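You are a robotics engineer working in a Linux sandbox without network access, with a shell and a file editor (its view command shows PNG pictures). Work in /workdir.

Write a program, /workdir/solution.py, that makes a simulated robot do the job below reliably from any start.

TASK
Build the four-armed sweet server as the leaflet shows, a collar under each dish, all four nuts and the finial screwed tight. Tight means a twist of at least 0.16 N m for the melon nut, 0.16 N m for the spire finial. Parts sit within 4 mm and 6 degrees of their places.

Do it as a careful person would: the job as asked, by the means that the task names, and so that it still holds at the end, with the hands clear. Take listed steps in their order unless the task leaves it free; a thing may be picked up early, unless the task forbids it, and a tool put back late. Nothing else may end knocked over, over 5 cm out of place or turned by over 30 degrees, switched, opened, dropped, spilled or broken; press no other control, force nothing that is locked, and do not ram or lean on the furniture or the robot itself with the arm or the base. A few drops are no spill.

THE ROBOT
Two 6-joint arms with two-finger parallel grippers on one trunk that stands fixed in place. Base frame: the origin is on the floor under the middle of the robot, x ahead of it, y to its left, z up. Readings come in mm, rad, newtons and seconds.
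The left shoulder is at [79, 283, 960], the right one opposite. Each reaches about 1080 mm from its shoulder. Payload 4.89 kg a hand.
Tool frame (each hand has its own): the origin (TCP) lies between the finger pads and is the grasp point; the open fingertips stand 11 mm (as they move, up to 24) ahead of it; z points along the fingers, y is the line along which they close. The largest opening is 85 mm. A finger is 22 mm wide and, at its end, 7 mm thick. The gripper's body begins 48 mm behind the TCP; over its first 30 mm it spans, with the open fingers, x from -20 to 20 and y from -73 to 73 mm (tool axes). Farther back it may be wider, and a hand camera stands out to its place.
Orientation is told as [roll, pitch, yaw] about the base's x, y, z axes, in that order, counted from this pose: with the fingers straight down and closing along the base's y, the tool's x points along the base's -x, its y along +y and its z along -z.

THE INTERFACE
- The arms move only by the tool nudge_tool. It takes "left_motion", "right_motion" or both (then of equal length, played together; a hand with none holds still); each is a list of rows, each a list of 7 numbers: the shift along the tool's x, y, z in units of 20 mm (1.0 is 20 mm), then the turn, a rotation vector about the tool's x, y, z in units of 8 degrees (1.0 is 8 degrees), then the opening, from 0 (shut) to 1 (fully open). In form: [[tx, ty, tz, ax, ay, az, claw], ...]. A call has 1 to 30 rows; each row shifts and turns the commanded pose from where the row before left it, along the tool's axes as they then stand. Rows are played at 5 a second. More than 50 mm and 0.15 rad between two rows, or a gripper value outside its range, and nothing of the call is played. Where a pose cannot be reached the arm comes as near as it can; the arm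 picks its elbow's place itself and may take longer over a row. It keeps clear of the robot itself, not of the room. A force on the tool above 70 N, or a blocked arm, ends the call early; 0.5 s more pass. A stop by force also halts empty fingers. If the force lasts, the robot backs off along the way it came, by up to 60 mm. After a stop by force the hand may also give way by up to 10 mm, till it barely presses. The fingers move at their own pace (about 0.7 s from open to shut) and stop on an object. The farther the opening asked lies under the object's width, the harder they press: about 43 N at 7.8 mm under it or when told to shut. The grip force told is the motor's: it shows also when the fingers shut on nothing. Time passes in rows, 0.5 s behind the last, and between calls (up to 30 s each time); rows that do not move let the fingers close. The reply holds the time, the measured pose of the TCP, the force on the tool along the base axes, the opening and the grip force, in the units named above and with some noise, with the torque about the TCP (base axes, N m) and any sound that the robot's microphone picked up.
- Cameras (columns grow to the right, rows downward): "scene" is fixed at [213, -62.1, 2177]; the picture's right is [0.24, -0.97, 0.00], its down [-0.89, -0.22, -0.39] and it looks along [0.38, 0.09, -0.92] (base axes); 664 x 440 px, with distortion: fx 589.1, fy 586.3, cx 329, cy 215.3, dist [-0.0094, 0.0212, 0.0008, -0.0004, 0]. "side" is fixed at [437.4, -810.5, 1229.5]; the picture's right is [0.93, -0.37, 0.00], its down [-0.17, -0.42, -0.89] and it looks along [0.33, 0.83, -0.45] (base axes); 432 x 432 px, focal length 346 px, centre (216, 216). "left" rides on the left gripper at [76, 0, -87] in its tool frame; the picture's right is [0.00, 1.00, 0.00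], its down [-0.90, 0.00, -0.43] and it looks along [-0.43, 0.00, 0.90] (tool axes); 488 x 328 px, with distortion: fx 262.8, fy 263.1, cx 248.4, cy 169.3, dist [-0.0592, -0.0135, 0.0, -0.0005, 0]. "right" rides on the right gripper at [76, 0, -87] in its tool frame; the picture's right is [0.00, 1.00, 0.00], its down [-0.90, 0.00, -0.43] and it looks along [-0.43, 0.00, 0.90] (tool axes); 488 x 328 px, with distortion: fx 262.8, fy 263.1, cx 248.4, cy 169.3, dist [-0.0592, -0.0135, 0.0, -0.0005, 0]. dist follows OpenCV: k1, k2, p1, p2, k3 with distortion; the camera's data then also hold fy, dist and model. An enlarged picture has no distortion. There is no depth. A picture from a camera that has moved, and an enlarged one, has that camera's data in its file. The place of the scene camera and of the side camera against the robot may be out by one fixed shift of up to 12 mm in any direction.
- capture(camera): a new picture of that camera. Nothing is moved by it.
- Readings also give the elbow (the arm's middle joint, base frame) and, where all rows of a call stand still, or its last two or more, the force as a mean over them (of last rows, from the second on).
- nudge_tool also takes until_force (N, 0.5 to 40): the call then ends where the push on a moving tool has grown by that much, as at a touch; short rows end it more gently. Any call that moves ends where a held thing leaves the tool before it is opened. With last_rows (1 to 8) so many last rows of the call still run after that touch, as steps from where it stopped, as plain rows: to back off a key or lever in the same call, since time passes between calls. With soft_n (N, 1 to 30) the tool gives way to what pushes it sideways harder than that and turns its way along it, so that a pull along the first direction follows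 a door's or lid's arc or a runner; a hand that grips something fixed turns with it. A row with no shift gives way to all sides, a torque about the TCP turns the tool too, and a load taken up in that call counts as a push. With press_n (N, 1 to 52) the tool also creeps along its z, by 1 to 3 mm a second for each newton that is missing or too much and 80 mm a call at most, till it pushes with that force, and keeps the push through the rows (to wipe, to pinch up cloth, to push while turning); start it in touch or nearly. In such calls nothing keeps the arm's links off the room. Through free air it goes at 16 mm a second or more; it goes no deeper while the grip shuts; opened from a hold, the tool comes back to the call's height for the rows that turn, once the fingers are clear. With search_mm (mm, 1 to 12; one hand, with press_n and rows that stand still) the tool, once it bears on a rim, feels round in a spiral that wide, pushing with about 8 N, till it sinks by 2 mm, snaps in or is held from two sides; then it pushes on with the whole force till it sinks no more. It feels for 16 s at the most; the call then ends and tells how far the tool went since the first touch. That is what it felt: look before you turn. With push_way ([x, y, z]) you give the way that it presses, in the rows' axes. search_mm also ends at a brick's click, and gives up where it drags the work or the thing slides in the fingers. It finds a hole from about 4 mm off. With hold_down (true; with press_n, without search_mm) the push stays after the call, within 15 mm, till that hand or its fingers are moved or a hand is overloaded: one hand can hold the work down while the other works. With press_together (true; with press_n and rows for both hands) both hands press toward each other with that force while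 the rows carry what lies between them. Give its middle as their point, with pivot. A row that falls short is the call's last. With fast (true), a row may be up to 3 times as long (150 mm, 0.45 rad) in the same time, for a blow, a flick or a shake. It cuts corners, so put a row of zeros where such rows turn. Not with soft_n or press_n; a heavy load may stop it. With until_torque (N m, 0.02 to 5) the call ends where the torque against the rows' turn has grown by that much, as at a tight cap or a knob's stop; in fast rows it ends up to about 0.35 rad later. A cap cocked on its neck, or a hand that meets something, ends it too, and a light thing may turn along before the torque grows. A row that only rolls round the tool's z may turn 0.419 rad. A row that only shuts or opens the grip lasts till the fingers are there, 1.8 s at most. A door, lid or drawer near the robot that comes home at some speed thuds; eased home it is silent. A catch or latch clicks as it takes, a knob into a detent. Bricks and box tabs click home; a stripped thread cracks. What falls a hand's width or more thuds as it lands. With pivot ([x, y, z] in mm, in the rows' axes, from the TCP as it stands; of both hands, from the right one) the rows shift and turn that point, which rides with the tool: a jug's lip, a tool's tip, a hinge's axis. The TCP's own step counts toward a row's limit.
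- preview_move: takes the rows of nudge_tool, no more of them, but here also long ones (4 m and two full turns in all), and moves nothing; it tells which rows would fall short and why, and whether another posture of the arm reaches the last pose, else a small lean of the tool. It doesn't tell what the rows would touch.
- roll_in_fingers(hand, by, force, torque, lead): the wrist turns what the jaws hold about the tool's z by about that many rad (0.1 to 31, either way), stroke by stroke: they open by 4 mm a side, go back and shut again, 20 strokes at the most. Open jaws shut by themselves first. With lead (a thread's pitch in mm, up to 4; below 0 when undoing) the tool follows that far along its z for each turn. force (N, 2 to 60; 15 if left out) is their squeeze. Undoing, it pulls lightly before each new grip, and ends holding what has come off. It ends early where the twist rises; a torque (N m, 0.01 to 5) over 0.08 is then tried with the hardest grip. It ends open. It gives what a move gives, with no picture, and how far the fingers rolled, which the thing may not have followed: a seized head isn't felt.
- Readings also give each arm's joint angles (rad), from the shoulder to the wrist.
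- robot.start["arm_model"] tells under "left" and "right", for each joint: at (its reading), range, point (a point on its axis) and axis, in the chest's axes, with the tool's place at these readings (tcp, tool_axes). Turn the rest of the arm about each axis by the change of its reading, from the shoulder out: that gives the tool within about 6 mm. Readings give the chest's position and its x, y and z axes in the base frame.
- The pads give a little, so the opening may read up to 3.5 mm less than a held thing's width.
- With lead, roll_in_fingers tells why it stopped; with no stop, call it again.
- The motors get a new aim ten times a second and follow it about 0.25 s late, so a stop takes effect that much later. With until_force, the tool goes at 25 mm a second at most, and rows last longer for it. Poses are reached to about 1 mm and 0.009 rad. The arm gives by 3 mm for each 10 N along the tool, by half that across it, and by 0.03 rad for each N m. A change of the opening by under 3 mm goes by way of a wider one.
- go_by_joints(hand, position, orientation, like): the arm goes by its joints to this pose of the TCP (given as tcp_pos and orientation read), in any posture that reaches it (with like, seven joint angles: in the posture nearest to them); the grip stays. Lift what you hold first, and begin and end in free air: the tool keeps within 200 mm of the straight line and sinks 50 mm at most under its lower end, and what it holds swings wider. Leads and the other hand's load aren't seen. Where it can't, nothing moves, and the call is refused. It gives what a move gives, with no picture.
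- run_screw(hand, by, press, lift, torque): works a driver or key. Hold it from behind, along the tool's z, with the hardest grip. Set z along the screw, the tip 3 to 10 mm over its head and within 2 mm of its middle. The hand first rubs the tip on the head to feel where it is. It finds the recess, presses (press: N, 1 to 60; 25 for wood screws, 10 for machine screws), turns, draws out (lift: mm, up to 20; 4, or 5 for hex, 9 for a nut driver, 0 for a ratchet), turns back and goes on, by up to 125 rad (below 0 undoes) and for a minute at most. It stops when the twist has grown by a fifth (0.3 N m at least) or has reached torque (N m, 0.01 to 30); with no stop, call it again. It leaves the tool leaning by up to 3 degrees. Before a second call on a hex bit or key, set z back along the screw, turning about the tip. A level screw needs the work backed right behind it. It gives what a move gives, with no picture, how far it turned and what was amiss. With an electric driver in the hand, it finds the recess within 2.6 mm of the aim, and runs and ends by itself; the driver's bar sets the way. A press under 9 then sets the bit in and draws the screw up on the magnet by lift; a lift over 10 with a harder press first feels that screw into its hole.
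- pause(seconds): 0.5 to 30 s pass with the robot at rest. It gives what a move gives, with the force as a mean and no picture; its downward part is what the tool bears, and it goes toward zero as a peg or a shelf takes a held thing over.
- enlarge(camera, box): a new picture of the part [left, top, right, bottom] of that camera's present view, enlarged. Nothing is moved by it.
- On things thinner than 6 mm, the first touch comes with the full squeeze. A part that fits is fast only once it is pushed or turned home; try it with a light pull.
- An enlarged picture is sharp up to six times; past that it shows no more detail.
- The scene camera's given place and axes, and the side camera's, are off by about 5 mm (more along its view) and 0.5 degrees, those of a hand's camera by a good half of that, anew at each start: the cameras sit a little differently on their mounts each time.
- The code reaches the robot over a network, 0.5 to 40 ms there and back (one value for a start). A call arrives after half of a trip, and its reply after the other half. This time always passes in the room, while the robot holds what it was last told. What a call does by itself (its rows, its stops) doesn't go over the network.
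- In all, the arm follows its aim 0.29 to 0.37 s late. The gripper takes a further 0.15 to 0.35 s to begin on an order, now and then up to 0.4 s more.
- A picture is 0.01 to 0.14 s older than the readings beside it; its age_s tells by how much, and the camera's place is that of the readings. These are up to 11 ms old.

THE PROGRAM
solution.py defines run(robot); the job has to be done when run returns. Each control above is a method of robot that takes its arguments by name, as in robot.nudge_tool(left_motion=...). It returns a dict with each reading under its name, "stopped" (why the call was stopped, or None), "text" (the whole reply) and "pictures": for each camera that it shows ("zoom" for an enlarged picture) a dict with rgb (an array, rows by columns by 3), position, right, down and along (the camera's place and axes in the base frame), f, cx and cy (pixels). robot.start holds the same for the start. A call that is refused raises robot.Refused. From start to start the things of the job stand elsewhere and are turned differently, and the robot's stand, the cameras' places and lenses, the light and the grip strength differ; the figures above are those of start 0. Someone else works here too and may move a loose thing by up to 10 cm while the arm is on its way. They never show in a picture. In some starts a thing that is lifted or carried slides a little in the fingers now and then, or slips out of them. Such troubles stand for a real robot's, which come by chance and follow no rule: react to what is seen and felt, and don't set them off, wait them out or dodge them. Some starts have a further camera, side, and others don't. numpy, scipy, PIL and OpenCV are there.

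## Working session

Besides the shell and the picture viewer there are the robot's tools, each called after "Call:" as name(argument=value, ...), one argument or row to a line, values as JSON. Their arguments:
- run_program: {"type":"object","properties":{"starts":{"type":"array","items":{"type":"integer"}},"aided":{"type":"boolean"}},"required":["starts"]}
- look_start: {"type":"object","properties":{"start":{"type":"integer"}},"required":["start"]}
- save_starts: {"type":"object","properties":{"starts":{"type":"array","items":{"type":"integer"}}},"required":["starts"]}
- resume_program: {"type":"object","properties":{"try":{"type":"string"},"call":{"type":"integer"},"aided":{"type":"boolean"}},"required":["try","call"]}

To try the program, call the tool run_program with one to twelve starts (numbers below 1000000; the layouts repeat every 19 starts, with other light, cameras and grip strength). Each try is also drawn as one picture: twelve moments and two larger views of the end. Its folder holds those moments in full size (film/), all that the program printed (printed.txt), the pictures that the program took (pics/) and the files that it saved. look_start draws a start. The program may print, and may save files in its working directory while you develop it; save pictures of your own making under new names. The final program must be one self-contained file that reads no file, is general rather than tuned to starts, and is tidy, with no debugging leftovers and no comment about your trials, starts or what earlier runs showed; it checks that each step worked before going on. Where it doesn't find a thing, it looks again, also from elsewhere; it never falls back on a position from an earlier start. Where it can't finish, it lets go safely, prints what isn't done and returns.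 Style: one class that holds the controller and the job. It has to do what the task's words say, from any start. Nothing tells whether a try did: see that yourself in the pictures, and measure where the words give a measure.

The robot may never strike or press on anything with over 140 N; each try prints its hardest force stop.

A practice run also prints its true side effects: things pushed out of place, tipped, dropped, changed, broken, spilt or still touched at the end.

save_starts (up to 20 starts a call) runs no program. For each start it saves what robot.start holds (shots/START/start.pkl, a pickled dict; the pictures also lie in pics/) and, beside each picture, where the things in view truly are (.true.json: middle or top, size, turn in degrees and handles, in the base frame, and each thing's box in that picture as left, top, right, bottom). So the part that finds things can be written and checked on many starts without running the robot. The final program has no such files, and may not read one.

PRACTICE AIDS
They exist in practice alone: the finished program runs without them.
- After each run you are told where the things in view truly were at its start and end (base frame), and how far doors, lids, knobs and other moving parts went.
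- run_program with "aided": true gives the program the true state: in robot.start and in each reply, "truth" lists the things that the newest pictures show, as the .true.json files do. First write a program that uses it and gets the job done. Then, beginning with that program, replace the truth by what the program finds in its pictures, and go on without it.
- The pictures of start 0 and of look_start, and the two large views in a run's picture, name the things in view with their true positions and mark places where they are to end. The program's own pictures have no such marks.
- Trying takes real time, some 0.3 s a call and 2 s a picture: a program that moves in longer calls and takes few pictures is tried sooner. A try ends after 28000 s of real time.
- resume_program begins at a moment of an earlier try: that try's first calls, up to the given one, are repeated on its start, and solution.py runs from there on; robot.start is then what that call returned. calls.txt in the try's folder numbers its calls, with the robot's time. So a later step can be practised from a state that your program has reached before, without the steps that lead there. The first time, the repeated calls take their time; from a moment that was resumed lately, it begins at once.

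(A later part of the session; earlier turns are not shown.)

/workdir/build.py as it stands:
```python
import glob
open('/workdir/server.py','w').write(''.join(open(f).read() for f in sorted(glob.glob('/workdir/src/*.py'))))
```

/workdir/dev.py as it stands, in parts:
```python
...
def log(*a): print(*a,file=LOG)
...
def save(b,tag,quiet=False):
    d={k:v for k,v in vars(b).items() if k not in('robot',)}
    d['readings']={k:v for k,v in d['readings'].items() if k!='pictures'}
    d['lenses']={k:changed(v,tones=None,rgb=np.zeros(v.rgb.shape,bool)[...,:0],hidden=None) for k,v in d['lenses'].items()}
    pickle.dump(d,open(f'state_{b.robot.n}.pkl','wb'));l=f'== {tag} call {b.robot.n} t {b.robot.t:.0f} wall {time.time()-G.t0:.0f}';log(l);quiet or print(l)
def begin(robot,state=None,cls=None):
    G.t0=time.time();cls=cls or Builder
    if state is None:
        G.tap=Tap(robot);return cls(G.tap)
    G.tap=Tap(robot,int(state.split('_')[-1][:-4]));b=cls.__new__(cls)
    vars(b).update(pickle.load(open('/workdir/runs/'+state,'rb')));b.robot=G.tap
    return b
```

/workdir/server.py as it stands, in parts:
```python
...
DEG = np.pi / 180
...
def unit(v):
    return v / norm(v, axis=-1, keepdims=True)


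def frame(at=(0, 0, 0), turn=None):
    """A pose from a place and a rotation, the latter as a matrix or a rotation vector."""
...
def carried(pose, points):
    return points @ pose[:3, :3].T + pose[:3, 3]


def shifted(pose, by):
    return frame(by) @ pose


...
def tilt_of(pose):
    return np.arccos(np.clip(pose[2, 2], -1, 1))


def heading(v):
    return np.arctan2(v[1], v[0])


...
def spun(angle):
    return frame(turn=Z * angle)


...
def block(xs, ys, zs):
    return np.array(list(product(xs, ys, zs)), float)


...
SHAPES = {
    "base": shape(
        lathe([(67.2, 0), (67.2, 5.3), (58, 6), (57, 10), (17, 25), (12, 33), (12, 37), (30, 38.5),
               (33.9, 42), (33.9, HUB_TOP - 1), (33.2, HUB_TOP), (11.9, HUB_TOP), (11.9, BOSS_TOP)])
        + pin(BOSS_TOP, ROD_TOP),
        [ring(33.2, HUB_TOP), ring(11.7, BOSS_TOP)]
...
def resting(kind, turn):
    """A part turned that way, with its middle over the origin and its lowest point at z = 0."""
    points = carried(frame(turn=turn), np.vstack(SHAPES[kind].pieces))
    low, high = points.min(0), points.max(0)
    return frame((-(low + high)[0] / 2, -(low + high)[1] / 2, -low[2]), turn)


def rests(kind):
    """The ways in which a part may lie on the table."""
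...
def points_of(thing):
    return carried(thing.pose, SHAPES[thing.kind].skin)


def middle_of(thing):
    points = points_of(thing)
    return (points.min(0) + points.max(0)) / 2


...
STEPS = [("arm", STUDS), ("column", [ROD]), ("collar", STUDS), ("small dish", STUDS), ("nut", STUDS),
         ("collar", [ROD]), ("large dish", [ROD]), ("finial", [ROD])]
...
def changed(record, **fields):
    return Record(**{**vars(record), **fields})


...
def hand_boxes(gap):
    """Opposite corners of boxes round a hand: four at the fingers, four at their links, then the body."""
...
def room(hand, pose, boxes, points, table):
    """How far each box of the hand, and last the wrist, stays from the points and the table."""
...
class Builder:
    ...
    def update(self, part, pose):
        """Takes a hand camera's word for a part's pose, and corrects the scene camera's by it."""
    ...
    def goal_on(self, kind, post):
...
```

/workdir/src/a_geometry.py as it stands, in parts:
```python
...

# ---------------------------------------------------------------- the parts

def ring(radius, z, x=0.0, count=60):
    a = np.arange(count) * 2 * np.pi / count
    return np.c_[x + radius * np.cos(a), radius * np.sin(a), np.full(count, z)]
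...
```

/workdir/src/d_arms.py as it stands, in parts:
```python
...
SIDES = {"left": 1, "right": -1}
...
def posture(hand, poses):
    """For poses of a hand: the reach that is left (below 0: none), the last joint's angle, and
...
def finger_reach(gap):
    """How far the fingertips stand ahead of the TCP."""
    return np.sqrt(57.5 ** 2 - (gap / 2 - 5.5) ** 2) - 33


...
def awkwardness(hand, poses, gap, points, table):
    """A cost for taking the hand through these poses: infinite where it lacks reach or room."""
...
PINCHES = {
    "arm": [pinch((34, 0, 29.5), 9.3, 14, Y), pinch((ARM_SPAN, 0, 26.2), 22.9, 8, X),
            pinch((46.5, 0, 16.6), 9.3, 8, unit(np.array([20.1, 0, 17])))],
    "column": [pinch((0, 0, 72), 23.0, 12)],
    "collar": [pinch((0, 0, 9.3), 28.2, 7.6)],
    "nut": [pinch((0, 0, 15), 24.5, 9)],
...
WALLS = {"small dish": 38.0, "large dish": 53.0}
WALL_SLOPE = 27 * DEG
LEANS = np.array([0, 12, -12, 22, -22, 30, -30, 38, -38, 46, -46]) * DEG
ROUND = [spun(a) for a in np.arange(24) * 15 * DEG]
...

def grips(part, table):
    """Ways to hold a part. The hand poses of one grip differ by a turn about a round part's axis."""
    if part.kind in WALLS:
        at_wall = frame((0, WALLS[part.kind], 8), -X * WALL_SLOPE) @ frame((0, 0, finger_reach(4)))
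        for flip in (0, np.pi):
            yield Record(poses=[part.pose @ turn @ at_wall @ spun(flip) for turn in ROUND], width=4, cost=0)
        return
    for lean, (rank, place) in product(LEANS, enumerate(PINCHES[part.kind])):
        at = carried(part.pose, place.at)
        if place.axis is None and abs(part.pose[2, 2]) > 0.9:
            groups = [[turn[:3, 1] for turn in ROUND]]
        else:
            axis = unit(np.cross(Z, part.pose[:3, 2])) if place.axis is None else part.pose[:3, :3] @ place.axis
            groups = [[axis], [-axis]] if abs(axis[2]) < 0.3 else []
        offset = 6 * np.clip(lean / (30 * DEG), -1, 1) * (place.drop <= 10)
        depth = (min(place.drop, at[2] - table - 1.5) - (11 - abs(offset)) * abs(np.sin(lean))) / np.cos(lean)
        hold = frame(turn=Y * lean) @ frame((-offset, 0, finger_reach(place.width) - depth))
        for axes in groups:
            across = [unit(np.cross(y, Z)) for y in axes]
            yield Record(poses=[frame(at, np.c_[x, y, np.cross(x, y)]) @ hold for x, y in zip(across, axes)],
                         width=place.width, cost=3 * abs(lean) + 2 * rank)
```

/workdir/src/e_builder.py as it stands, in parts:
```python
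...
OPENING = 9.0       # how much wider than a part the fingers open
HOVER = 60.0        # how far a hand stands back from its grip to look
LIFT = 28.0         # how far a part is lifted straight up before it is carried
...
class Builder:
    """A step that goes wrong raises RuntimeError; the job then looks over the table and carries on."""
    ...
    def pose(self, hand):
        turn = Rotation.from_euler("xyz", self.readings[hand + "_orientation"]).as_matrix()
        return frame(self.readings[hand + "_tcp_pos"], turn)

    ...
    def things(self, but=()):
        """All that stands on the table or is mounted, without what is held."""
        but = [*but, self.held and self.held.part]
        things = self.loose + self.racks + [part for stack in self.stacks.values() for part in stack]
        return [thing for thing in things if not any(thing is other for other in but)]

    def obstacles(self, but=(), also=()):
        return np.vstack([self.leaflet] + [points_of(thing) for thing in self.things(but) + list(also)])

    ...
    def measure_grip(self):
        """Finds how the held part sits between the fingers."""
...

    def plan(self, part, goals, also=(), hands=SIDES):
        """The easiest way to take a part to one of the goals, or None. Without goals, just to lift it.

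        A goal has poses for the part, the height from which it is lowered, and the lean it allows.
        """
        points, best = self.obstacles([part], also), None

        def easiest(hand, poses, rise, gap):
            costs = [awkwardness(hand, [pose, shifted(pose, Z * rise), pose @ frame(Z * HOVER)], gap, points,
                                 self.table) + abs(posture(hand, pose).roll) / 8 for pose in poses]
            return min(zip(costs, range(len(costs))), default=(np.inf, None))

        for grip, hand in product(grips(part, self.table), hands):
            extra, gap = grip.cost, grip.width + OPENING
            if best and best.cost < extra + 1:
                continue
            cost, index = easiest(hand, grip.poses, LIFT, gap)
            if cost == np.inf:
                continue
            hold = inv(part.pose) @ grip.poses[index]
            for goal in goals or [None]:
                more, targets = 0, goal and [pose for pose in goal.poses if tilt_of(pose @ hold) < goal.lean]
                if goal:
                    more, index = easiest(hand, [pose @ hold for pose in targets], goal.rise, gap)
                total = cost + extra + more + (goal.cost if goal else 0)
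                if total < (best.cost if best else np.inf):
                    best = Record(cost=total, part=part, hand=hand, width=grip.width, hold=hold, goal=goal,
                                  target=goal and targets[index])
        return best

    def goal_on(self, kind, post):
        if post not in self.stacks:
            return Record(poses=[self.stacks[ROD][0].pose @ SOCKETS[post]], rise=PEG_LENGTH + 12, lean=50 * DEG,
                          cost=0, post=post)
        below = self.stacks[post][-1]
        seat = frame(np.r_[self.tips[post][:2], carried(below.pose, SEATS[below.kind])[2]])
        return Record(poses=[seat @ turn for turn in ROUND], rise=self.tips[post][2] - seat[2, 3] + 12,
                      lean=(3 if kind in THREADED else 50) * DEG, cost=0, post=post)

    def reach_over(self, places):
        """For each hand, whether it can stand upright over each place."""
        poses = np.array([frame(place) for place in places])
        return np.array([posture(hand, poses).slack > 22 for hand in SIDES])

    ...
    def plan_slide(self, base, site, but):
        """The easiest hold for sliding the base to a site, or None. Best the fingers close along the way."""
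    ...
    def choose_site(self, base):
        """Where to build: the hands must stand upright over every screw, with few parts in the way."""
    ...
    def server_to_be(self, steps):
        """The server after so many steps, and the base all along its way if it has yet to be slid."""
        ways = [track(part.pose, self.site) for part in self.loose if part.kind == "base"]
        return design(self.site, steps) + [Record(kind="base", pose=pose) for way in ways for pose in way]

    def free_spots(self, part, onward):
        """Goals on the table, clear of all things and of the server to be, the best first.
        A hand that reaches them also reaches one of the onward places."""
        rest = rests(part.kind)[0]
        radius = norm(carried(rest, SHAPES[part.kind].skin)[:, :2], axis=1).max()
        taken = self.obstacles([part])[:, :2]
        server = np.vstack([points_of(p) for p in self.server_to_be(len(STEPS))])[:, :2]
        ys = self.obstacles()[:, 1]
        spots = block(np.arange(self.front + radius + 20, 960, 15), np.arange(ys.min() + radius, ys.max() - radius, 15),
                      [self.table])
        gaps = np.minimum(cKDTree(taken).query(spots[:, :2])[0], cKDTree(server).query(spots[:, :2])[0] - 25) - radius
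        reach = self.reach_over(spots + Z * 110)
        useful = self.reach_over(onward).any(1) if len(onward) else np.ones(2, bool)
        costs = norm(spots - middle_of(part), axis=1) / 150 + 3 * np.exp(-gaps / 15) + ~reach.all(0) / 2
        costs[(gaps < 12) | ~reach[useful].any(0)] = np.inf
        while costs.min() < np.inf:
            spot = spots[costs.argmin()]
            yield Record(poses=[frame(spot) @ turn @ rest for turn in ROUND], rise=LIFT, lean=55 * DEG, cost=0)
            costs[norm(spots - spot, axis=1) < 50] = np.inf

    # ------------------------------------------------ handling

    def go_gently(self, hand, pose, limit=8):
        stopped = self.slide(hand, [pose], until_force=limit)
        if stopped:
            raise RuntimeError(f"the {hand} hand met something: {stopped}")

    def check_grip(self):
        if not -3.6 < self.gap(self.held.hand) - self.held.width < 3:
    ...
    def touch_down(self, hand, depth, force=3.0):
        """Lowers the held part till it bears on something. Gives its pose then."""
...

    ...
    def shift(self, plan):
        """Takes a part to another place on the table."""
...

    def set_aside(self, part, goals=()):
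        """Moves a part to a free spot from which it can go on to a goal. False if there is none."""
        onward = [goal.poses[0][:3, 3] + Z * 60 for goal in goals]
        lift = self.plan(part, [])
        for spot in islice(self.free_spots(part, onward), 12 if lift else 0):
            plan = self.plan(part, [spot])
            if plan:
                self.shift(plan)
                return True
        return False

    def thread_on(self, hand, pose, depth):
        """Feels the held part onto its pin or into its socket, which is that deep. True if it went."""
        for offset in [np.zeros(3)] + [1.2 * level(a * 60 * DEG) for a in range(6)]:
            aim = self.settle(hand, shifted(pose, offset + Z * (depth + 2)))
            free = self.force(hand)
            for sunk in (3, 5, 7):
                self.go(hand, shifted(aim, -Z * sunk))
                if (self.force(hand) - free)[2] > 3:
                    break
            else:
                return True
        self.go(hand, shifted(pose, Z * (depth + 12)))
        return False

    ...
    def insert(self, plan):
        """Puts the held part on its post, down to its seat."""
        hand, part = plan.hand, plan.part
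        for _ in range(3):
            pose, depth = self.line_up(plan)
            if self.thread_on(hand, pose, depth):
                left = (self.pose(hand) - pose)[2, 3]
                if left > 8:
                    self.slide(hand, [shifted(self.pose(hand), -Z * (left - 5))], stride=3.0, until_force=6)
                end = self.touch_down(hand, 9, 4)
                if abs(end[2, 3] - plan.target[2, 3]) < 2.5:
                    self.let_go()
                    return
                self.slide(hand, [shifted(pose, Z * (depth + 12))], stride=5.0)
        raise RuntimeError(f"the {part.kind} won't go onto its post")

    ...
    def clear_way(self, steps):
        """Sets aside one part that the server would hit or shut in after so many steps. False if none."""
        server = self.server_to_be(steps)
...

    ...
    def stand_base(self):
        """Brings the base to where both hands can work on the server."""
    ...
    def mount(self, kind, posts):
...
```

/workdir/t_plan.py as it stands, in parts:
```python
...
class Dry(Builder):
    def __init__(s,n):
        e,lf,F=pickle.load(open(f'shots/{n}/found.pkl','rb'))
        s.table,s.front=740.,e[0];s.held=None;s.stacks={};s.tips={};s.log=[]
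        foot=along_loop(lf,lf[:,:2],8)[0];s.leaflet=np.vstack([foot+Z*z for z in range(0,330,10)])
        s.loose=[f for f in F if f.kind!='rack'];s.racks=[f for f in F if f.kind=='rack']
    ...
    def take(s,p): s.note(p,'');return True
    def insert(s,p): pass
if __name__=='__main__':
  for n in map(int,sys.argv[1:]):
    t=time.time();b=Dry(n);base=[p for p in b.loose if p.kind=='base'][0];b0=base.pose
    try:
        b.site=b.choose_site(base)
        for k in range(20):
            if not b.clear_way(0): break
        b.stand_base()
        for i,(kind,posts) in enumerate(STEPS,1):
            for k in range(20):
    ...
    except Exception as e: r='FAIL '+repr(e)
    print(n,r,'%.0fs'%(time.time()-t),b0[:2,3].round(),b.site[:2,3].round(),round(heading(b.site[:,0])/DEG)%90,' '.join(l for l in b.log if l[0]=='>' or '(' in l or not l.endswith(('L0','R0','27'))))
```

View /workdir/pics/a.png

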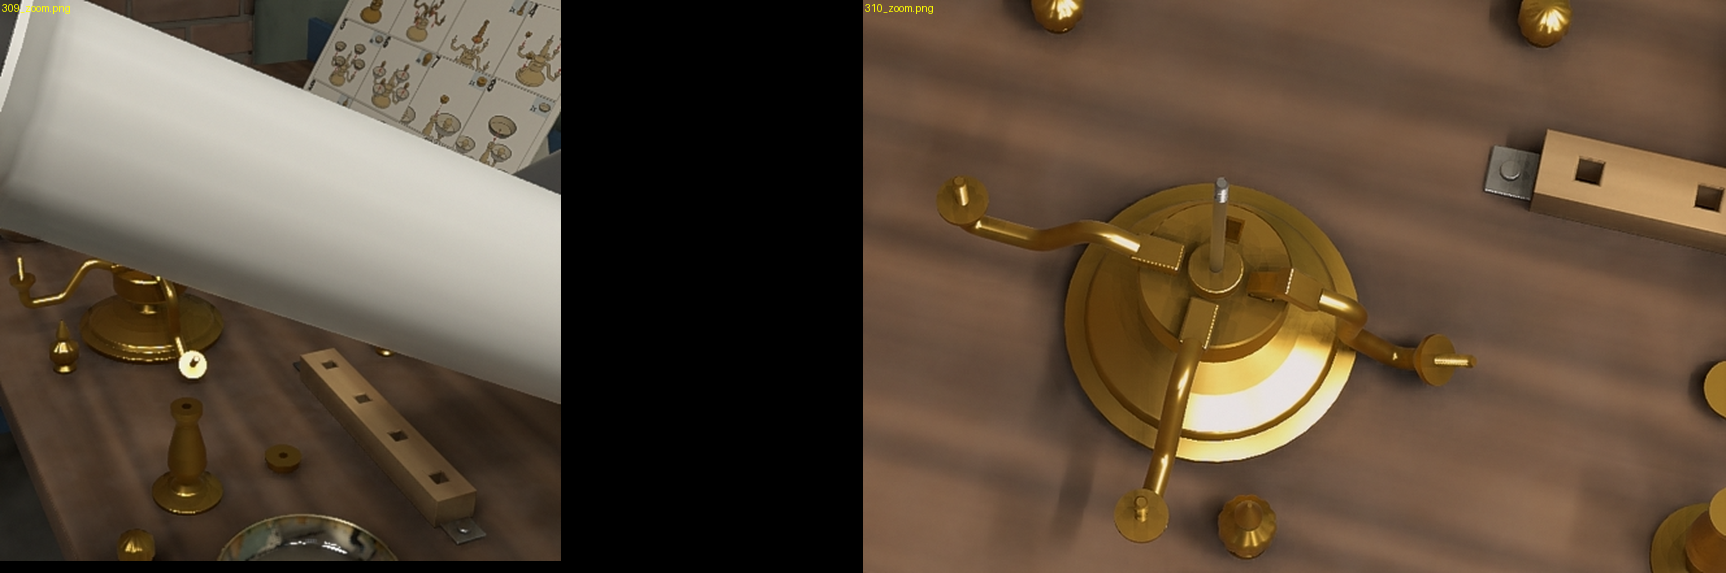

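```bash
cd /workdir; python - <<'EOF'
p='/workdir/src/d_arms.py';s=open(p).read()
s=s.replace('''def grips(part, table):
    """Ways to hold a part. The hand poses of one grip differ by a turn about a round part's axis."""
    if part.kind in WALLS:
        at_wall = frame((0, WALLS[part.kind], 8), -X * WALL_SLOPE) @ frame((0, 0, finger_reach(4)))
        for flip in (0, np.pi):
            yield Record(poses=[part.pose @ turn @ at_wall @ spun(flip) for turn in ROUND], width=4, cost=0)
        return
    for lean, (rank, place) in product(LEANS, enumerate(PINCHES[part.kind])):
        at = carried(part.pose, place.at)
        if place.axis is None and abs(part.pose[2, 2]) > 0.9:
            groups = [[turn[:3, 1] for turn in ROUND]]
        else:
            axis = unit(np.cross(Z, part.pose[:3, 2])) if place.axis is None else part.pose[:3, :3] @ place.axis
''','''def grips(kind, pose, table):
    """Ways to hold a part. The hand poses of one grip differ by a turn about a round part's axis.
    Only a kind's first pinch is firm enough to put the part on its post."""
    if kind in WALLS:
        at_wall = frame((0, WALLS[kind], 8), -X * WALL_SLOPE) @ frame((0, 0, finger_reach(4)))
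        for flip in (0, np.pi):
            yield Record(poses=[pose @ turn @ at_wall @ spun(flip) for turn in ROUND], width=4, cost=0, firm=True)
        return
    for lean, (rank, place) in product(LEANS, enumerate(PINCHES[kind])):
        at = carried(pose, place.at)
        if place.axis is None and abs(pose[2, 2]) > 0.9:
            groups = [[turn[:3, 1] for turn in ROUND]]
        else:
            axis = unit(np.cross(Z, pose[:3, 2])) if place.axis is None else pose[:3, :3] @ place.axis
''')
s=s.replace("cost=3 * abs(lean) + 2 * rank)","cost=3 * abs(lean) + 4 * rank, firm=rank == 0)")
open(p,'w').write(s)

p='/workdir/src/e_builder.py';s=open(p).read()
old=s[s.index('    def plan(self'):s.index('    def goal_on')]
s=s.replace(old,'''    def plan(self, part, goals, also=(), start=None):
        """The easiest way to take a part to one of the goals, or None. Without goals, just to lift it.

        A goal has poses for the part, the height from which it is lowered, the lean it allows and,
        if it is on the server, its post. start is where the part is supposed to be by then.
        """
        points, start, best = self.obstacles([part], also), part.pose if start is None else start, None

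        def easiest(hand, poses, rise, gap):
            costs = [awkwardness(hand, [pose, shifted(pose, Z * rise), pose @ frame(Z * HOVER)], gap, points,
                                 self.table) + abs(posture(hand, pose).roll) / 8 for pose in poses]
            return min(zip(costs, range(len(costs))), default=(np.inf, None))

        for grip, hand in product(grips(part.kind, start, self.table), SIDES):
            suited, gap = [goal for goal in goals if grip.firm or goal.post is None], grip.width + OPENING
            if (best and best.cost < grip.cost + 1) or (goals and not suited):
                continue
            cost, index = easiest(hand, grip.poses, LIFT, gap)
            if cost == np.inf:
                continue
            hold = inv(start) @ grip.poses[index]
            for goal in suited or [None]:
                more, targets = 0, goal and [pose for pose in goal.poses if tilt_of(pose @ hold) < goal.lean]
                if goal:
                    more, index = easiest(hand, [pose @ hold for pose in targets], goal.rise, gap)
                if grip.cost + cost + more < (best.cost if best else np.inf):
                    best = Record(cost=grip.cost + cost + more, part=part, hand=hand, width=grip.width, hold=hold,
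                                  goal=goal, target=goal and targets[index])
        return best

''')
s=s.replace("lean=50 * DEG,\n                          cost=0, post=post)","lean=50 * DEG,\n                          post=post)").replace("* DEG, cost=0, post=post)","* DEG, post=post)")
old=s[s.index('    def free_spots'):s.index('    # ------------------------------------------------ handling')]
s=s.replace(old,'''    def free_spots(self, part, rest):
        """A few goals on the table for a part that rests that way, clear of all things and of the
        server to be, the best first."""
        radius = norm(carried(rest, SHAPES[part.kind].skin)[:, :2], axis=1).max()
        taken = self.obstacles([part])[:, :2]
        server = np.vstack([points_of(p) for p in self.server_to_be(len(STEPS))])[:, :2]
        ys = self.obstacles()[:, 1]
        spots = block(np.arange(self.front + radius + 20, 960, 15), np.arange(ys.min() + radius, ys.max() - radius, 15),
                      [self.table])
        gaps = np.minimum(cKDTree(taken).query(spots[:, :2])[0], cKDTree(server).query(spots[:, :2])[0] - 25) - radius
        reach = self.reach_over(spots + Z * 110 + X * radius)
        costs = norm(spots - middle_of(part), axis=1) / 150 + 3 * np.exp(-gaps / 15) + ~reach.all(0) / 2
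        costs[(gaps < 12) | ~reach.any(0)] = np.inf
        goals = []
        while costs.min() < np.inf and len(goals) < 14:
            spot = spots[costs.argmin()]
            goals.append(Record(poses=[frame(spot) @ turn @ rest for turn in ROUND], rise=LIFT, lean=55 * DEG, post=None))
            costs[norm(spots - spot, axis=1) < 70] = np.inf
        return goals

    def detour(self, part, spots, onward):
        """A plan that sets a part down at a spot from which it can go on to an onward goal, or None."""
        for spot in spots:
            if not self.plan(part, [spot]):
                continue
            if part.kind != "arm" and spot.poses[0][2, 2] > 0.9:
                poses = spot.poses * bool(not onward or self.plan(part, onward, start=spot.poses[0]))
            else:
                poses = [pose for pose in spot.poses[::2] if not onward or self.plan(part, onward, start=pose)]
            plan = self.plan(part, [changed(spot, poses=poses)])
            if plan:
                return plan
        return None

''')
old=s[s.index('    def set_aside'):s.index('    def thread_on')]
s=s.replace(old,'''    def set_aside(self, part, goals=()):
        """Stands a part at a free spot from which it can go on to a goal. A lying part that can't be
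        stood up where it is, is first laid where it can. False if there is no way."""
        if not self.plan(part, []):
            return False
        spots = self.free_spots(part, rests(part.kind)[0])
        plan = self.detour(part, spots, goals)
        if not plan and part.pose[2, 2] < 0.9:
            plan = self.detour(part, spots, []) or self.detour(
                part, self.free_spots(part, resting(part.kind, part.pose[:3, :3])), spots[:2])
        if plan:
            self.shift(plan)
        return bool(plan)

''')
s=s.replace('''                end = self.touch_down(hand, 9, 4)
                if abs(end[2, 3] - plan.target[2, 3]) < 2.5:
''','''                end = self.touch_down(hand, 9, 4)
                if part.kind == "arm":
                    self.measure_grip()
                    end = self.pose(hand) @ self.held.grip
                if abs(end[2, 3] - plan.target[2, 3]) < 2.5:
''')
open(p,'w').write(s)
s=open('/workdir/t_plan.py').read()
old=s[s.index("        b.site=b.choose_site(base)"):s.index("        for i,(kind")]
s=s.replace(old,"        b.stand_base()\n")
s=s.replace("    def insert(s,p): pass","""    def insert(s,p): pass
    def look_at(s,p): p.pose=p.pose@spun(np.random.default_rng(s.n).uniform(0,1.57))
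    def slide_base(s,base):
        p=s.plan_slide(base,s.site,[])
        if p is None: s.log.append('NOSLIDE');return Builder.slide_base(s,base)
        s.log.append('>slide'+p.hand[0]);base.pose=s.site""").replace("s.log=[]","s.log=[];s.n=n")
s=s.replace("endswith(('L0','R0','27'))))","endswith(('L0','R0','27','12'))),flush=True)")
open('/workdir/t_plan.py','w').write(s)
EOF
python build.py; (nohup python t_plan.py 4 5 6 9 15 18 7 10 12 16 17 0 1 2 3 8 11 13 14 > /tmp/plan.txt 2>&1 &)
cat > solution.py <<'EOF'
import sys; sys.path.insert(0,'/workdir')
from dev import *
def run(robot):
    b=begin(robot,'023_start0/state_221.pkl')
    for i,(kind,posts) in enumerate(STEPS[:4],1):
        while b.clear_way(i): print('aside')
        posts=[p for p in posts if not any(t.kind==kind for t in b.stacks.get(p,[]))]
        while posts:
            p=b.mount(kind,posts)
            if p: posts.remove(p.goal.post); save(b,f'{kind} {p.goal.post} {p.hand} {tilt_of(p.target@p.hold)/DEG:.0f}')
EOF
```

```text
(no output)
```

Call:
resume_program(
  try="023_start0",
  call=221,
)

```text
start 0: the program crashed; ended at 345 s after 0 calls; force stops 0; side effects: none; picture: runs/025_start0/film.png
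truly, at the start (base frame, mm): sweet server base middle [910.0, 14.0, 825.0], turned -93.0 degrees; scroll arm middle [1014.0, -152.0, 764.0], turned 8.0 degrees; leaf collar middle [779.0, 239.0, 745.0], turned 106.0 degrees; small sweet dish middle [690.0, 115.0, 750.0], turned 83.0 degrees; scroll arm middle [596.0, 132.0, 764.0], turned 96.0 degrees; leaf collar middle [637.0, 388.0, 745.0], turned -149.0 degrees; small sweet dish middle [805.0, 565.0, 750.0], turned -139.0 degrees; scroll arm middle [1038.0, -339.0, 764.0], turned 29.0 degrees; leaf collar middle [768.0, 364.0, 745.0], turned 22.0 degrees; small sweet dish middle [668.0, 276.0, 750.0], turned -32.0 degrees; scroll arm middle [600.0, -111.0, 764.0], turned 104.0 degrees; leaf collar middle [857.0, 250.0, 745.0], turned -41.0 degrees; small sweet dish middle [963.0, 487.0, 750.0], turned -86.0 degrees; flanged column middle [793.0, -5.0, 777.0], turned 94.0 degrees; leaf collar middle [725.0, 0.0, 745.0], turned -163.0 degrees; large sweet dish middle [697.0, -349.0, 750.0], turned 3.0 degrees
truly, at the end (base frame, mm): sweet server base middle [720.0, 19.0, 825.0], turned -93.0 degrees; scroll arm middle [1014.0, -152.0, 764.0], turned 8.0 degrees; leaf collar middle [779.0, 239.0, 745.0], turned 106.0 degrees; small sweet dish middle [923.0, 191.0, 750.0], turned 113.0 degrees; scroll arm middle [649.0, 22.0, 808.0], turned 177.0 degrees; leaf collar middle [637.0, 388.0, 745.0], turned -149.0 degrees; small sweet dish middle [805.0, 565.0, 750.0], turned -139.0 degrees; scroll arm middle [1038.0, -339.0, 764.0], turned 29.0 degrees; small sweet dish middle [668.0, 276.0, 750.0], turned -32.0 degrees; scroll arm middle [724.0, 90.0, 808.0], turned 87.0 degrees; leaf collar middle [857.0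, 250.0, 745.0], turned -41.0 degrees; small sweet dish middle [963.0, 487.0, 750.0], turned -86.0 degrees; flanged column middle [664.0, -219.0, 777.0], turned 78.0 degrees; leaf collar middle [742.0, -216.0, 745.0], turned 156.0 degrees; large sweet dish middle [697.0, -349.0, 750.0], turned 3.0 degrees; melon nut middle [951.0, -298.0, 753.0], turned 93.0 degrees
Traceback (most recent call last):
  File "solution.py", line 9, in run
    p=b.mount(kind,posts)
  File "/workdir/server.py", line 1345, in mount
    raise RuntimeError(f"no {kind} can be brought to the server")
RuntimeError: no arm can be brought to the server
```

```bash
cd /workdir && cat > t_st.py <<'EOF'
from dbg import *
def load(p):
    b=Builder.__new__(Builder);vars(b).update(pickle.load(open('runs/'+p,'rb')));return b
EOF
python - <<'EOF'
from t_st import *
b=load('023_start0/state_221.pkl')
arm=[p for p in b.loose if p.kind=='arm'][0]
pts=b.obstacles([arm])
for post in (0,3):
  g=b.goal_on('arm',post);T=g.poses[0]
  for grip in grips('arm',T,b.table):
    if not grip.firm: continue
    P=grip.poses[0]
    if tilt_of(P)>25*DEG: continue
    for h in ['right']:
        ps=[P,shifted(P,Z*g.rise),P@frame(Z*HOVER)]
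        print(post,h,'lean out %.0f'%(np.degrees(np.arcsin(P[:3,2]@T[:3,0]))),'camout' if P[:3,0]@T[:3,0]<0 else 'camin',posture(h,np.array(ps)).slack.round(),posture(h,P).roll.round(2),np.min([room(h,p,hand_boxes(18.3),pts,b.table) for p in ps],0).round(1)[[0,2,4,6,8,9,10,11]])
for a in [p for p in b.loose if p.kind=='arm']:
    p=b.plan(a,[]);print(a.pose[:3,3],heading(a.pose[:,0])/DEG,p.hand,tilt_of(p.hold)/DEG,[ (s.poses[0][:2,3].round(),bool(b.plan(a,[s]))) for s in b.free_spots(a,rests('arm')[0])])
EOF
cat /tmp/plan.txt
```

```text
0 right lean out -0 camin [82. 77. 71.] 0.44 [11.1 12.9 25.  25.  25.  14.1  0.  25. ]
0 right lean out -0 camout [82. 77. 71.] -2.7 [11.1 13.3 25.  25.  25.  14.1  0.  25. ]
0 right lean out 12 camin [34. 28. 12.] 0.4 [ 8.9 13.5 25.  25.  25.  25.  11.6 25. ]
0 right lean out -12 camout [127. 122. 127.] -2.69 [12.7 14.7 16.3 15.2 13.3  0.   0.  25. ]
0 right lean out -12 camin [127. 122. 127.] 0.46 [12.7 14.2 15.9 14.7 13.3  0.   0.  25. ]
0 right lean out 12 camout [34. 28. 12.] -2.74 [ 8.9 13.8 25.  25.  25.  25.  21.1 25. ]
0 right lean out 22 camin [ -8. -13. -37.] 0.37 [ 9.1 15.5 25.  25.  25.  25.  25.  25. ]
0 right lean out -22 camout [160. 156. 170.] -2.68 [13.1 15.1  8.1  8.   0.   0.   0.  25. ]
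0 right lean out -22 camin [160. 156. 170.] 0.46 [12.4 14.7  8.   8.   0.   0.   0.  25. ]
0 right lean out 22 camout [ -8. -13. -37.] -2.77 [ 9.1 15.8 25.  25.  25.  25.  25.  25. ]
3 right lean out 0 camin [159. 153. 146.] 1.97 [11.1 12.9 25.  25.  25.  15.   0.  25. ]
3 right lean out 0 camout [159. 153. 146.] -1.17 [11.1 13.3 25.  25.  25.  15.   0.  25. ]
3 right lean out 12 camin [188. 182. 182.] 1.91 [ 8.9 13.5 25.  25.  25.  25.  11.8 25. ]
3 right lean out -12 camout [127. 121. 108.] -1.1 [12.7 14.7 15.9 14.8 14.2  0.   0.  25. ]
3 right lean out -12 camin [127. 121. 108.] 2.04 [12.7 14.2 17.4 16.  14.2  0.   0.  25. ]
3 right lean out 12 camout [188. 182. 182.] -1.23 [ 8.9 13.8 25.  25.  25.  25.  21.4 25. ]
3 right lean out 22 camin [210. 205. 210.] 1.87 [ 9.1 15.5 25.  25.  25.  25.  25.  25. ]
3 right lean out -22 camout [100.  94.  75.] -1.03 [12.5 15.1  8.2  8.   0.   0.   0.  25. ]
3 right lean out -22 camin [100.  94.  75.] 2.12 [13.2 14.7  7.3  7.3  0.   0.   0.  25. ]
3 right lean out 22 camout [210. 205. 210.] -1.27 [ 9.1 15.8 25.  25.  25.  25.  25.  25. ]
[ 966.69 -159.66  741.58] 8.627350062201913 right 21.41753100352617 [(array([841., 351.]), False), (array([796., 426.]), False), (array([676., 456.]), False), (array([616., 501.]), False)]
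[ 997.04 -362.94  741.58] 29.019076417849494 right 20.977493372990214 [(array([841., 351.]), False), (array([796., 426.]), False), (array([676., 456.]), False), (array([616., 501.]), False)]
4 ok 51s [763.  17.] [738.  60.] 55 >slidel >armR22 columR22 >nutR12
5 FAIL RuntimeError('no arm can be brought to the server') 6s [ 780. -119.] [ 780. -119.] 72 
```

```bash
cd /workdir && pkill -f t_plan; python - <<'EOF'
p='/workdir/src/e_builder.py';s=open(p).read()
old=s[s.index('    def free_spots'):s.index('    def detour')]
s=s.replace(old,'''    def free_spots(self, part, rest):
        """A few goals on the table for a part that rests that way, clear of all things and of the
        server to be, the best first."""
        ys = self.obstacles()[:, 1]
        spots = block(np.arange(self.front + 30, 930, 12), np.arange(ys.min() + 30, ys.max() - 30, 12), [self.table])
        reach = self.reach_over(spots + Z * 110)
        spots, reach = spots[reach.any(0)], reach[:, reach.any(0)]
        foot = carried(rest, SHAPES[part.kind].skin)
        foot = foot[np.unique(np.round(foot[:, :2] / 6), axis=0, return_index=True)[1]]
        feet = spots[:, None, None] + np.array([carried(turn, foot) for turn in ROUND[::2]])
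        server = np.vstack([points_of(p) for p in self.server_to_be(len(STEPS))])
        gaps = np.minimum.reduce([distances(self.obstacles([part]), feet), distances(server, feet) - 25,
                                  feet[..., 0] - self.front]).min(2)
        costs = norm(spots - middle_of(part), axis=1) / 200 + 3 * np.exp(-gaps.mean(1) / 15) + ~reach.all(0) / 2
        costs[gaps.max(1) < 14] = np.inf
        goals = []
        while costs.min() < np.inf and len(goals) < 20:
            best = costs.argmin()
            poses = [frame(spots[best]) @ turn @ rest for turn, gap in zip(ROUND, gaps[best].repeat(2)) if gap >= 14]
            goals.append(Record(poses=poses, rise=LIFT, lean=55 * DEG, post=None))
            costs[norm(spots - spots[best], axis=1) < 50] = np.inf
        return goals

''')
s=s.replace("for turn in ROUND[::2]])\n        server","for turn in ROUND])\n        server").replace("gaps[best].repeat(2))","gaps[best])")
s=s.replace("np.round(foot[:, :2] / 6)","np.round(foot[:, :2] / 8)")
open(p,'w').write(s)
p='/workdir/src/a_geometry.py';s=open(p).read()
s=s.replace('''

# ---------------------------------------------------------------- the parts
''','''

def distances(points, places, cell=2):
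    """How far each place is from the nearest of the points, seen from above."""
    size = np.array([1400, 2400]) // cell
    taken, asked = (np.clip((p[..., :2] + (0, 1200)) // cell, 0, size - 1).astype(np.int16) for p in (points, places))
    free = np.ones(size, np.uint8)
    free[taken[:, 0], taken[:, 1]] = 0
    return cell * cv2.distanceTransform(free, cv2.DIST_L2, 5)[asked[..., 0], asked[..., 1]]


# ---------------------------------------------------------------- the parts
''')
open(p,'w').write(s)
p='/workdir/src/d_arms.py';s=open(p).read()
s=s.replace("LEANS = np.array([0, 12, -12, 22, -22,","LEANS = np.array([0, 7, -7, 14, -14, 22, -22,")
open(p,'w').write(s)
EOF
python build.py; python - <<'EOF'
from t_st import *
import time,resource
b=load('023_start0/state_221.pkl')
for a in [p for p in b.loose if p.kind=='arm']:
    t=time.time();sp=b.free_spots(a,rests('arm')[0]);print(time.time()-t,[(s.poses[0][:2,3].round().tolist(),len(s.poses)) for s in sp][:8])
    for posts in ([0,3],[0]):
        p=b.detour(a,sp,[b.goal_on('arm',k) for k in posts]);print(time.time()-t,p and (p.target[:3,3],heading(p.target[:,0])/DEG,p.cost))
a=[p for p in b.loose if p.kind=='large dish'][0];t=time.time();sp=b.free_spots(a,rests(a.kind)[0]);print(time.time()-t,len(sp),resource.getrusage(0).ru_maxrss/1e3)
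EOF
```

```text
0.3956568241119385 [([879.0, -212.0], 24), ([855.0, -380.0], 24), ([869.0, -294.0], 10), ([869.0, -198.0], 7), ([891.0, -367.0], 11), ([795.0, -380.0], 12), ([879.0, 340.0], 24), ([831.0, 364.0], 24)]
2.6822609901428223 (array([ 903.09, -169.7 ,  741.58]), np.float64(-59.99999999999999), np.float64(3.2261856773495805))
4.730590581893921 (array([ 903.09, -169.7 ,  741.58]), np.float64(-59.99999999999999), np.float64(3.2261856773495805))
0.33240342140197754 [([879.0, -380.0], 24), ([819.0, -380.0], 16), ([879.0, -224.0], 19), ([879.0, -350.0], 12), ([869.0, -210.0], 9), ([867.0, -307.0], 6), ([832.0, -422.0], 2), ([783.0, -380.0], 6)]
2.583495616912842 (array([ 878.85, -379.69,  741.58]), np.float64(0.0), np.float64(3.155488163209757))
4.791442155838013 (array([ 878.85, -379.69,  741.58]), np.float64(0.0), np.float64(3.155488163209757))
1.0355935096740723 15 540.844
```

```bash
cd /workdir && python - <<'EOF'
p='/workdir/src/a_geometry.py';s=open(p).read()
old=s[s.index('def distances('):s.index('# ---------------------------------------------------------------- the parts')]
s=s.replace(old,'''def distance_from(points, cell=2):
    """A function that tells how far places are from the nearest of the points, seen from above."""
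    size = np.array([1400, 2400]) // cell

    def cells(places):
        return tuple(np.moveaxis(np.clip((places[..., :2] + (0, 1200)) / cell, 0, size - 1).astype(int), -1, 0))

    free = np.ones(size, np.uint8)
    free[cells(points)] = 0
    field = cell * cv2.distanceTransform(free, cv2.DIST_L2, 5)
    return lambda places: field[cells(places)]


''')
open(p,'w').write(s)
p='/workdir/src/e_builder.py';s=open(p).read()
old=s[s.index('        feet = spots[:, None, None]'):s.index('        costs = norm(spots - middle_of(part)')]
s=s.replace(old,'''        things = distance_from(self.obstacles([part]))
        server = distance_from(np.vstack([points_of(p) for p in self.server_to_be(len(STEPS))]))
        gaps = np.array([np.minimum.reduce([things(feet), server(feet) - 25, feet[..., 0] - self.front]).min(1)
                         for feet in (spots[:, None] + carried(turn, foot) for turn in ROUND)]).T
''')
open(p,'w').write(s)
EOF
python build.py; (nohup python t_plan.py 5 6 9 15 18 7 10 12 16 17 0 1 2 3 4 8 11 13 14 > /tmp/plan.txt 2>&1 &)
```

```text
(no output)
```

Call:
resume_program(
  try="023_start0",
  call=221,
)

```text
start 0: the program crashed; ended at 728 s after 252 calls; force stops 1, the hardest at 82 N; side effects: ss dish2 is still touched; ss column is still touched; picture: runs/026_start0/film.png
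truly, at the start (base frame, mm): sweet server base middle [910.0, 14.0, 825.0], turned -93.0 degrees; scroll arm middle [1014.0, -152.0, 764.0], turned 8.0 degrees; leaf collar middle [779.0, 239.0, 745.0], turned 106.0 degrees; small sweet dish middle [690.0, 115.0, 750.0], turned 83.0 degrees; scroll arm middle [596.0, 132.0, 764.0], turned 96.0 degrees; leaf collar middle [637.0, 388.0, 745.0], turned -149.0 degrees; small sweet dish middle [805.0, 565.0, 750.0], turned -139.0 degrees; scroll arm middle [1038.0, -339.0, 764.0], turned 29.0 degrees; leaf collar middle [768.0, 364.0, 745.0], turned 22.0 degrees; small sweet dish middle [668.0, 276.0, 750.0], turned -32.0 degrees; scroll arm middle [600.0, -111.0, 764.0], turned 104.0 degrees; leaf collar middle [857.0, 250.0, 745.0], turned -41.0 degrees; small sweet dish middle [963.0, 487.0, 750.0], turned -86.0 degrees; flanged column middle [793.0, -5.0, 777.0], turned 94.0 degrees; leaf collar middle [725.0, 0.0, 745.0], turned -163.0 degrees; large sweet dish middle [697.0, -349.0, 750.0], turned 3.0 degrees
truly, at the end (base frame, mm): sweet server base middle [705.0, -108.0, 846.0], turned -111.0 degrees; scroll arm middle [687.0, -144.0, 786.0], turned -111.0 degrees; leaf collar middle [734.0, -25.0, 919.0], turned 145.0 degrees; small sweet dish middle [923.0, 191.0, 750.0], turned 113.0 degrees; scroll arm middle [636.0, -84.0, 844.0], turned 171.0 degrees; leaf collar middle [637.0, 388.0, 745.0], turned -149.0 degrees; small sweet dish middle [805.0, 565.0, 750.0], turned -139.0 degrees; scroll arm middle [773.0, -111.0, 821.0], turned -13.0 degrees; leaf collar middle [815.0, -129.0, 818.0], turned -18.0 degrees; small sweet dish middle [729.0, -98.0, 889.0], turned -58.0 degrees; scroll arm middle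 [723.0, -47.0, 883.0], turned 69.0 degrees; leaf collar middle [593.0, -84.0, 856.0], turned -75.0 degrees; small sweet dish middle [963.0, 487.0, 750.0], turned -86.0 degrees; flanged column middle [704.0, -127.0, 864.0], turned 93.0 degrees; leaf collar middle [676.0, -183.0, 763.0], turned 164.0 degrees; large sweet dish middle [697.0, -349.0, 750.0], turned 3.0 degrees
== arm 3 right 8 call 265 t 417 wall 70
== arm 0 right 8 call 306 t 472 wall 133
== column 4 right 0 call 333 t 512 wall 180
== collar 1 left 0 call 362 t 556 wall 233
== collar 3 right 0 call 388 t 594 wall 283
== collar 2 left 0 call 414 t 630 wall 325
== collar 0 left 7 call 438 t 659 wall 360
aside
Traceback (most recent call last):
  File "solution.py", line 9, in run
    p=b.mount(kind,posts)
  File "/workdir/server.py", line 1363, in mount
    self.insert(plan)
    ~~~~~~~~~~~^^^^^^
  File "/workdir/server.py", line 1289, in insert
    pose, depth = self.line_up(plan)
                  ~~~~~~~~~~~~^^^^^^
  File "/workdir/server.py", line 1282, in line_up
    self.travel(hand, shifted(self.aligned(plan.target), Z * plan.goal.rise))
    ~~~~~~~~~~~^^^^^^^^^^^^^^^^^^^^^^^^^^^^^^^^^^^^^^^^^^^^^^^^^^^^^^^^^^^^^^
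  File "/workdir/server.py", line 802, in travel
    raise RuntimeError(f"the {hand} arm was stopped: {stopped}")
RuntimeError: the left arm was stopped: stopped in row 2 (left hand): the force on the tool passed its limit at 82 N (the readings are from after the stop); the commanded pose is now the measured one
```

```bash
cd /workdir && tail -22 runs/026_start0/log.txt | cut -c1-190; grep -E "measure_post|measure_grip" runs/026_start0/log.txt | cut -c1-110; cat /tmp/plan.txt
```

```text
  #451 nudg r t694 [ 626.2 -176.   779.6] F[ 0.9  0.7 -1.2] g25.9 go_gently<shift 
  #452 go_b r t695 [ 625.4 -176.3  775.8] F[-0.1  0.  -1.7] g25.9 shift<set_aside 
  #453 nudg r t697 [ 625.2 -176.5  773.6] F[-0.1  0.3 -0.3] g25.9 touch_down<shift stopped in row 6 (right hand): TOUCH
  #454 nudg r t698 [ 625.2 -176.6  773.6] F[-0.1  0.6  0. ] g34.8 set_fingers<let_go 
  #455 nudg r t699 [ 603.5 -181.6  828.4] F[ 0.7 -0.1  0.1] g34.4 let_go<shift 
  fit33 #456 locate finial 0.90 d [ 0.17 -0.23 -0.05] w [-0. -0. -0.]
  #457 nudg r t707 [ 400.1 -520.2 1021.6] F[-0.2  0.   0.1] g34.7 travel<park 
  #458 go_b r t708 [ 400.2 -520.7 1020.4] F[0.4 0.6 0.4] g34.3 travel<park 
  #459 nudg l t712 [651.1 204.1 823.5] F[-0.3 -0.9  0.4] g13.1 travel<take 
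  #460 go_b l t714 [648.5 202.1 823.7] F[0.1 0.2 0.6] g13.1 travel<take 
  fit34 #461 locate small dish 0.77 d [ 0.05  0.27 -0.61] w [-0.  0.  0.]
  #462 nudg l t717 [654.7 224.7 774.4] F[-0.6 -0.4 -0.2] g13.1 go_gently<take 
  #463 go_b l t718 [655.7 229.3 769.3] F[-0.1  0.1  0.3] g13.1 take<mount 
  #464 nudg l t719 [656.  229.7 770.5] F[ 0.  -0.1  3.7] g5.0 set_fingers<take 
  #465 nudg l t720 [655.9 228.7 797.5] F[-0.2  0.1 -1.8] g4.5 go_gently<take 
  #466 nudg l t723 [749.1 -62.2 919. ] F[-0.4  7.4  0.3] g4.5 travel<measure_post 
  #467 go_b l t724 [750.5 -60.  921. ] F[-0.4  6.9 -1.4] g4.5 travel<measure_post 
  #469 nudg l t725 [ 723.  -127.1  903.8] F[12.9 16.2 32. ] g4.5 travel<measure_post 
  #470 go_b l t726 [ 722.8 -127.1  903.8] F[11.4 16.8 30. ] g4.8 travel<measure_post 
  fit35 #471 measure_post collar 0.32 d [5.69 0.8  1.13] w [-0.2 -2.3  0. ]
  fit36 #472 measure_grip small dish 0.32 d [2.02 4.36 0.06] w [-1.  -2.1 -0.3]
  #473 nudg l t728 [ 697.2 -132.4  906.7] F[-2.2  6.6  1.7] g4.4 travel<line_up stopped in row 2 (left hand): the force on the tool passed its limit at 82 N (the readings are from after the 
  fit2 #233 measure_grip arm 0.85 d [-0.43 -0.07  1.28] w [-0.2  0.3  0.1]
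  #248 nudg r t400 [646.5  -5.2 903.9] F[ 1.  -0.1 -0.9] g9.9 travel<measure_post 
  #249 go_b r t401 [647.4  -2.8 905.9] F[ 0.4  0.2 -1.9] g9.9 travel<measure_post 
  #251 nudg r t404 [788.1  -4.5 905.5] F[ 0.7 -1.  -1.6] g9.9 travel<measure_post 
  #252 go_b r t405 [787.8  -3.5 905.8] F[-1.1  0.4 -1.1] g9.9 travel<measure_post 
  fit5 #253 measure_post base 0.70 d [-0.08  0.27  0.72] w [ 0.1 -0.3  0.3]
  fit6 #254 measure_grip arm 0.87 d [ 0.1  -0.02 -0.54] w [-0.3 -0.2  0.1]
  fit7 #263 measure_grip arm 0.91 d [ 0.03 -0.21 -0.17] w [ 0.3 -0.2 -0.1]
  fit9 #275 measure_grip arm 0.94 d [ 0.29 -0.57  0.77] w [ 0.3  0.  -0.7]
  #289 nudg r t455 [738.4  83.6 907.5] F[ 0.2 -0.8 -0.8] g9.7 travel<measure_post 
  #290 go_b r t456 [741.8  86.2 906.3] F[ 0.1 -0.3 -1.9] g9.7 travel<measure_post 
  #292 nudg r t459 [774.6 -52.7 874.2] F[ 0.1  0.1 -1.5] g9.7 travel<measure_post 
  #293 go_b r t460 [776.9 -53.9 871.3] F[ 0.  -0.4 -1.5] g9.7 travel<measure_post 
  fit12 #294 measure_post base 0.77 d [ 0.46 -0.51 -0.41] w [-0.2  0.3 -0.1]
  fit13 #295 measure_grip arm 0.93 d [-0.22 -0.41  0.11] w [ 0.8 -0.4 -0.4]
  fit14 #304 measure_grip arm 0.92 d [ 0.65 -0.31 -0.24] w [0.5 0.2 0.2]
  #314 nudg r t490 [ 753.2  -50.5 1018.3] F[ 0.9 -0.1 -3.1] g22.2 travel<measure_post 
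  #315 go_b r t490 [ 755.5  -51.7 1018.8] F[-0.1  0.3 -2.7] g22.2 travel<measure_post 
  #317 nudg r t492 [ 684.    86.8 1015.5] F[ 1.  -0.3 -2.9] g22.2 travel<measure_post 
  #318 go_b r t493 [ 685.3   88.4 1018.1] F[-0.8  0.1 -2.6] g22.2 travel<measure_post 
  fit16 #319 measure_post base 0.74 d [-0.35  0.01 -0.7 ] w [ 0.  -0.3 -0. ]
  fit17 #320 measure_grip column 0.96 d [ 0.22  0.   -0.06] w [-0.7 -1.3 -0.1]
  #343 nudg l t539 [725.5  96.8 883.3] F[-0.9  0.3 -0.1] g26.9 travel<measure_post 
  #344 go_b l t540 [725.6  97.  883.3] F[ 0.3  0.2 -0.5] g26.9 travel<measure_post 
  #346 nudg l t541 [760.8 167.4 883.2] F[-0.1  0.2 -0.4] g26.9 travel<measure_post 
  #347 go_b l t542 [760.8 167.3 883. ] F[ 0.2 -0.1  0. ] g26.9 travel<measure_post 
  fit19 #348 measure_post arm 0.99 d [ 0.01  2.02 -0.94] w [-1.3  0.4 -0.2]
  fit20 #349 measure_grip collar 0.90 d [-0.08 -0.07 -0.88] w [0.5 0.4 0.2]
  #372 nudg r t579 [679.4 -24.1 885.9] F[ 0.8  0.2 -0.9] g26.7 travel<measure_post 
  #373 go_b r t580 [679.4 -25.2 884.6] F[ 0.1 -0.2 -0.9] g26.7 travel<measure_post 
  #375 nudg r t581 [ 747.3 -129.9  884.4] F[ 0.1 -0.4 -1.4] g26.7 travel<measure_post 
  #376 go_b r t582 [ 749.6 -129.7  883.8] F[-0.1 -0.6 -0.3] g26.7 travel<measure_post 
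  fit22 #377 measure_post arm 0.94 d [ 0.32 -2.   -1.72] w [ 1.2  0.5 -0. ]
  fit23 #378 measure_grip collar 0.92 d [ 0.32 -0.08 -0.34] w [-0.5  0.5 -0.1]
  #398 nudg l t615 [680.1  56.7 883.2] F[0.3 0.7 0.1] g28.6 travel<measure_post 
  #399 go_b l t616 [676.1  59.2 883.8] F[ 0.1  0.6 -0.1] g28.6 travel<measure_post 
  #401 nudg l t617 [605.9 -10.5 883.9] F[ 0.5 -0.1 -1.3] g28.6 travel<measure_post 
  #402 go_b l t618 [606.  -10.3 883.8] F[ 0.5  0.6 -0.1] g28.6 travel<measure_post 
  fit25 #403 measure_post arm 0.99 d [-1.48 -0.22 -1.57] w [-0.2 -0.9  0.3]
  fit26 #404 measure_grip collar 0.94 d [ 0.37 -0.55 -0.86] w [-0.   0.1  0. ]
  #422 nudg l t644 [871.   48.7 884. ] F[-0.2  0.1 -0.8] g26.7 travel<measure_post 
  #423 go_b l t645 [868.8  48.6 885.2] F[ 0.  -0.9 -1.3] g26.7 travel<measure_post 
  #425 nudg l t646 [833.7 -22.4 885.1] F[-0.1 -0.5 -0.3] g26.7 travel<measure_post 
  #426 go_b l t647 [833.4 -22.  885.2] F[ 0.2  0.6 -0.7] g26.7 travel<measure_post 
  fit28 #427 measure_post arm 0.84 d [ 1.27  0.42 -1.05] w [ 0.3  0.8 -0.1]
  fit29 #428 measure_grip collar 0.94 d [ 0.73 -0.13 -0.96] w [-0.4  0.1  0. ]
  fit32 #450 measure_grip finial 0.87 d [-0.15  0.3   0.03] w [-0.1  0.7 -0.2]
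  #466 nudg l t723 [749.1 -62.2 919. ] F[-0.4  7.4  0.3] g4.5 travel<measure_post 
  #467 go_b l t724 [750.5 -60.  921. ] F[-0.4  6.9 -1.4] g4.5 travel<measure_post 
  #469 nudg l t725 [ 723.  -127.1  903.8] F[12.9 16.2 32. ] g4.5 travel<measure_post 
  #470 go_b l t726 [ 722.8 -127.1  903.8] F[11.4 16.8 30. ] g4.8 travel<measure_post 
  fit35 #471 measure_post collar 0.32 d [5.69 0.8  1.13] w [-0.2 -2.3  0. ]
  fit36 #472 measure_grip small dish 0.32 d [2.02 4.36 0.06] w [-1.  -2.1 -0.3]
5 ok 43s [ 780. -119.] [ 780. -119.] 72 armR7 armR7 armR7 >armR0 armR7 collaL7 collaR7 collaL38
6 ok 92s [857.  57.] [694. 100.] 33 >smallL27 >nutR0 >slidel armR22 >armR38 armR7 >armR22 armR7 >armR1 >armR38 armL30 collaL7 >nutR14 collaL7
9 FAIL RuntimeError('no arm can be brought to the server') 10s [810. -64.] [700. -20.] 78 >slider armR7 armR7 armR7
15 FAIL RuntimeError('no nut can be brought to the server') 155s [ 912. -125.] [753.  80.] 47 >smallR27 >collaR0 >slider armR7 >armR0 >armR30(9) armR7 >armR22 armR7 >armR14 armL38 columR7 collaR7
18 ok 62s [ 826. -169.] [ 701. -140.] 36 >smallL27 >collaL0 >slider armR7 armR14 >armR38 armR7 >armR7 armR7 collaL7
7 ok 117s [870. -42.] [792.   0.] 41 >smallL27 >smallL27 >slider armR7 armR7 armR7 >armR0 armL14 columR7 collaL38 collaR7 >nutR7 >nutR14 collaL7
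10 ok 55s [ 937. -219.] [ 658. -100.] 86 >smallR27 >armR30 >collaR0 >slider armL7 armR7 armR7 >armR7 armR7 collaR7 collaL7
12 ok 74s [802.  -4.] [735. -40.] 53 >slider armR14 armR7 armR7 armR7 collaR14 collaL30 >nutR46
```

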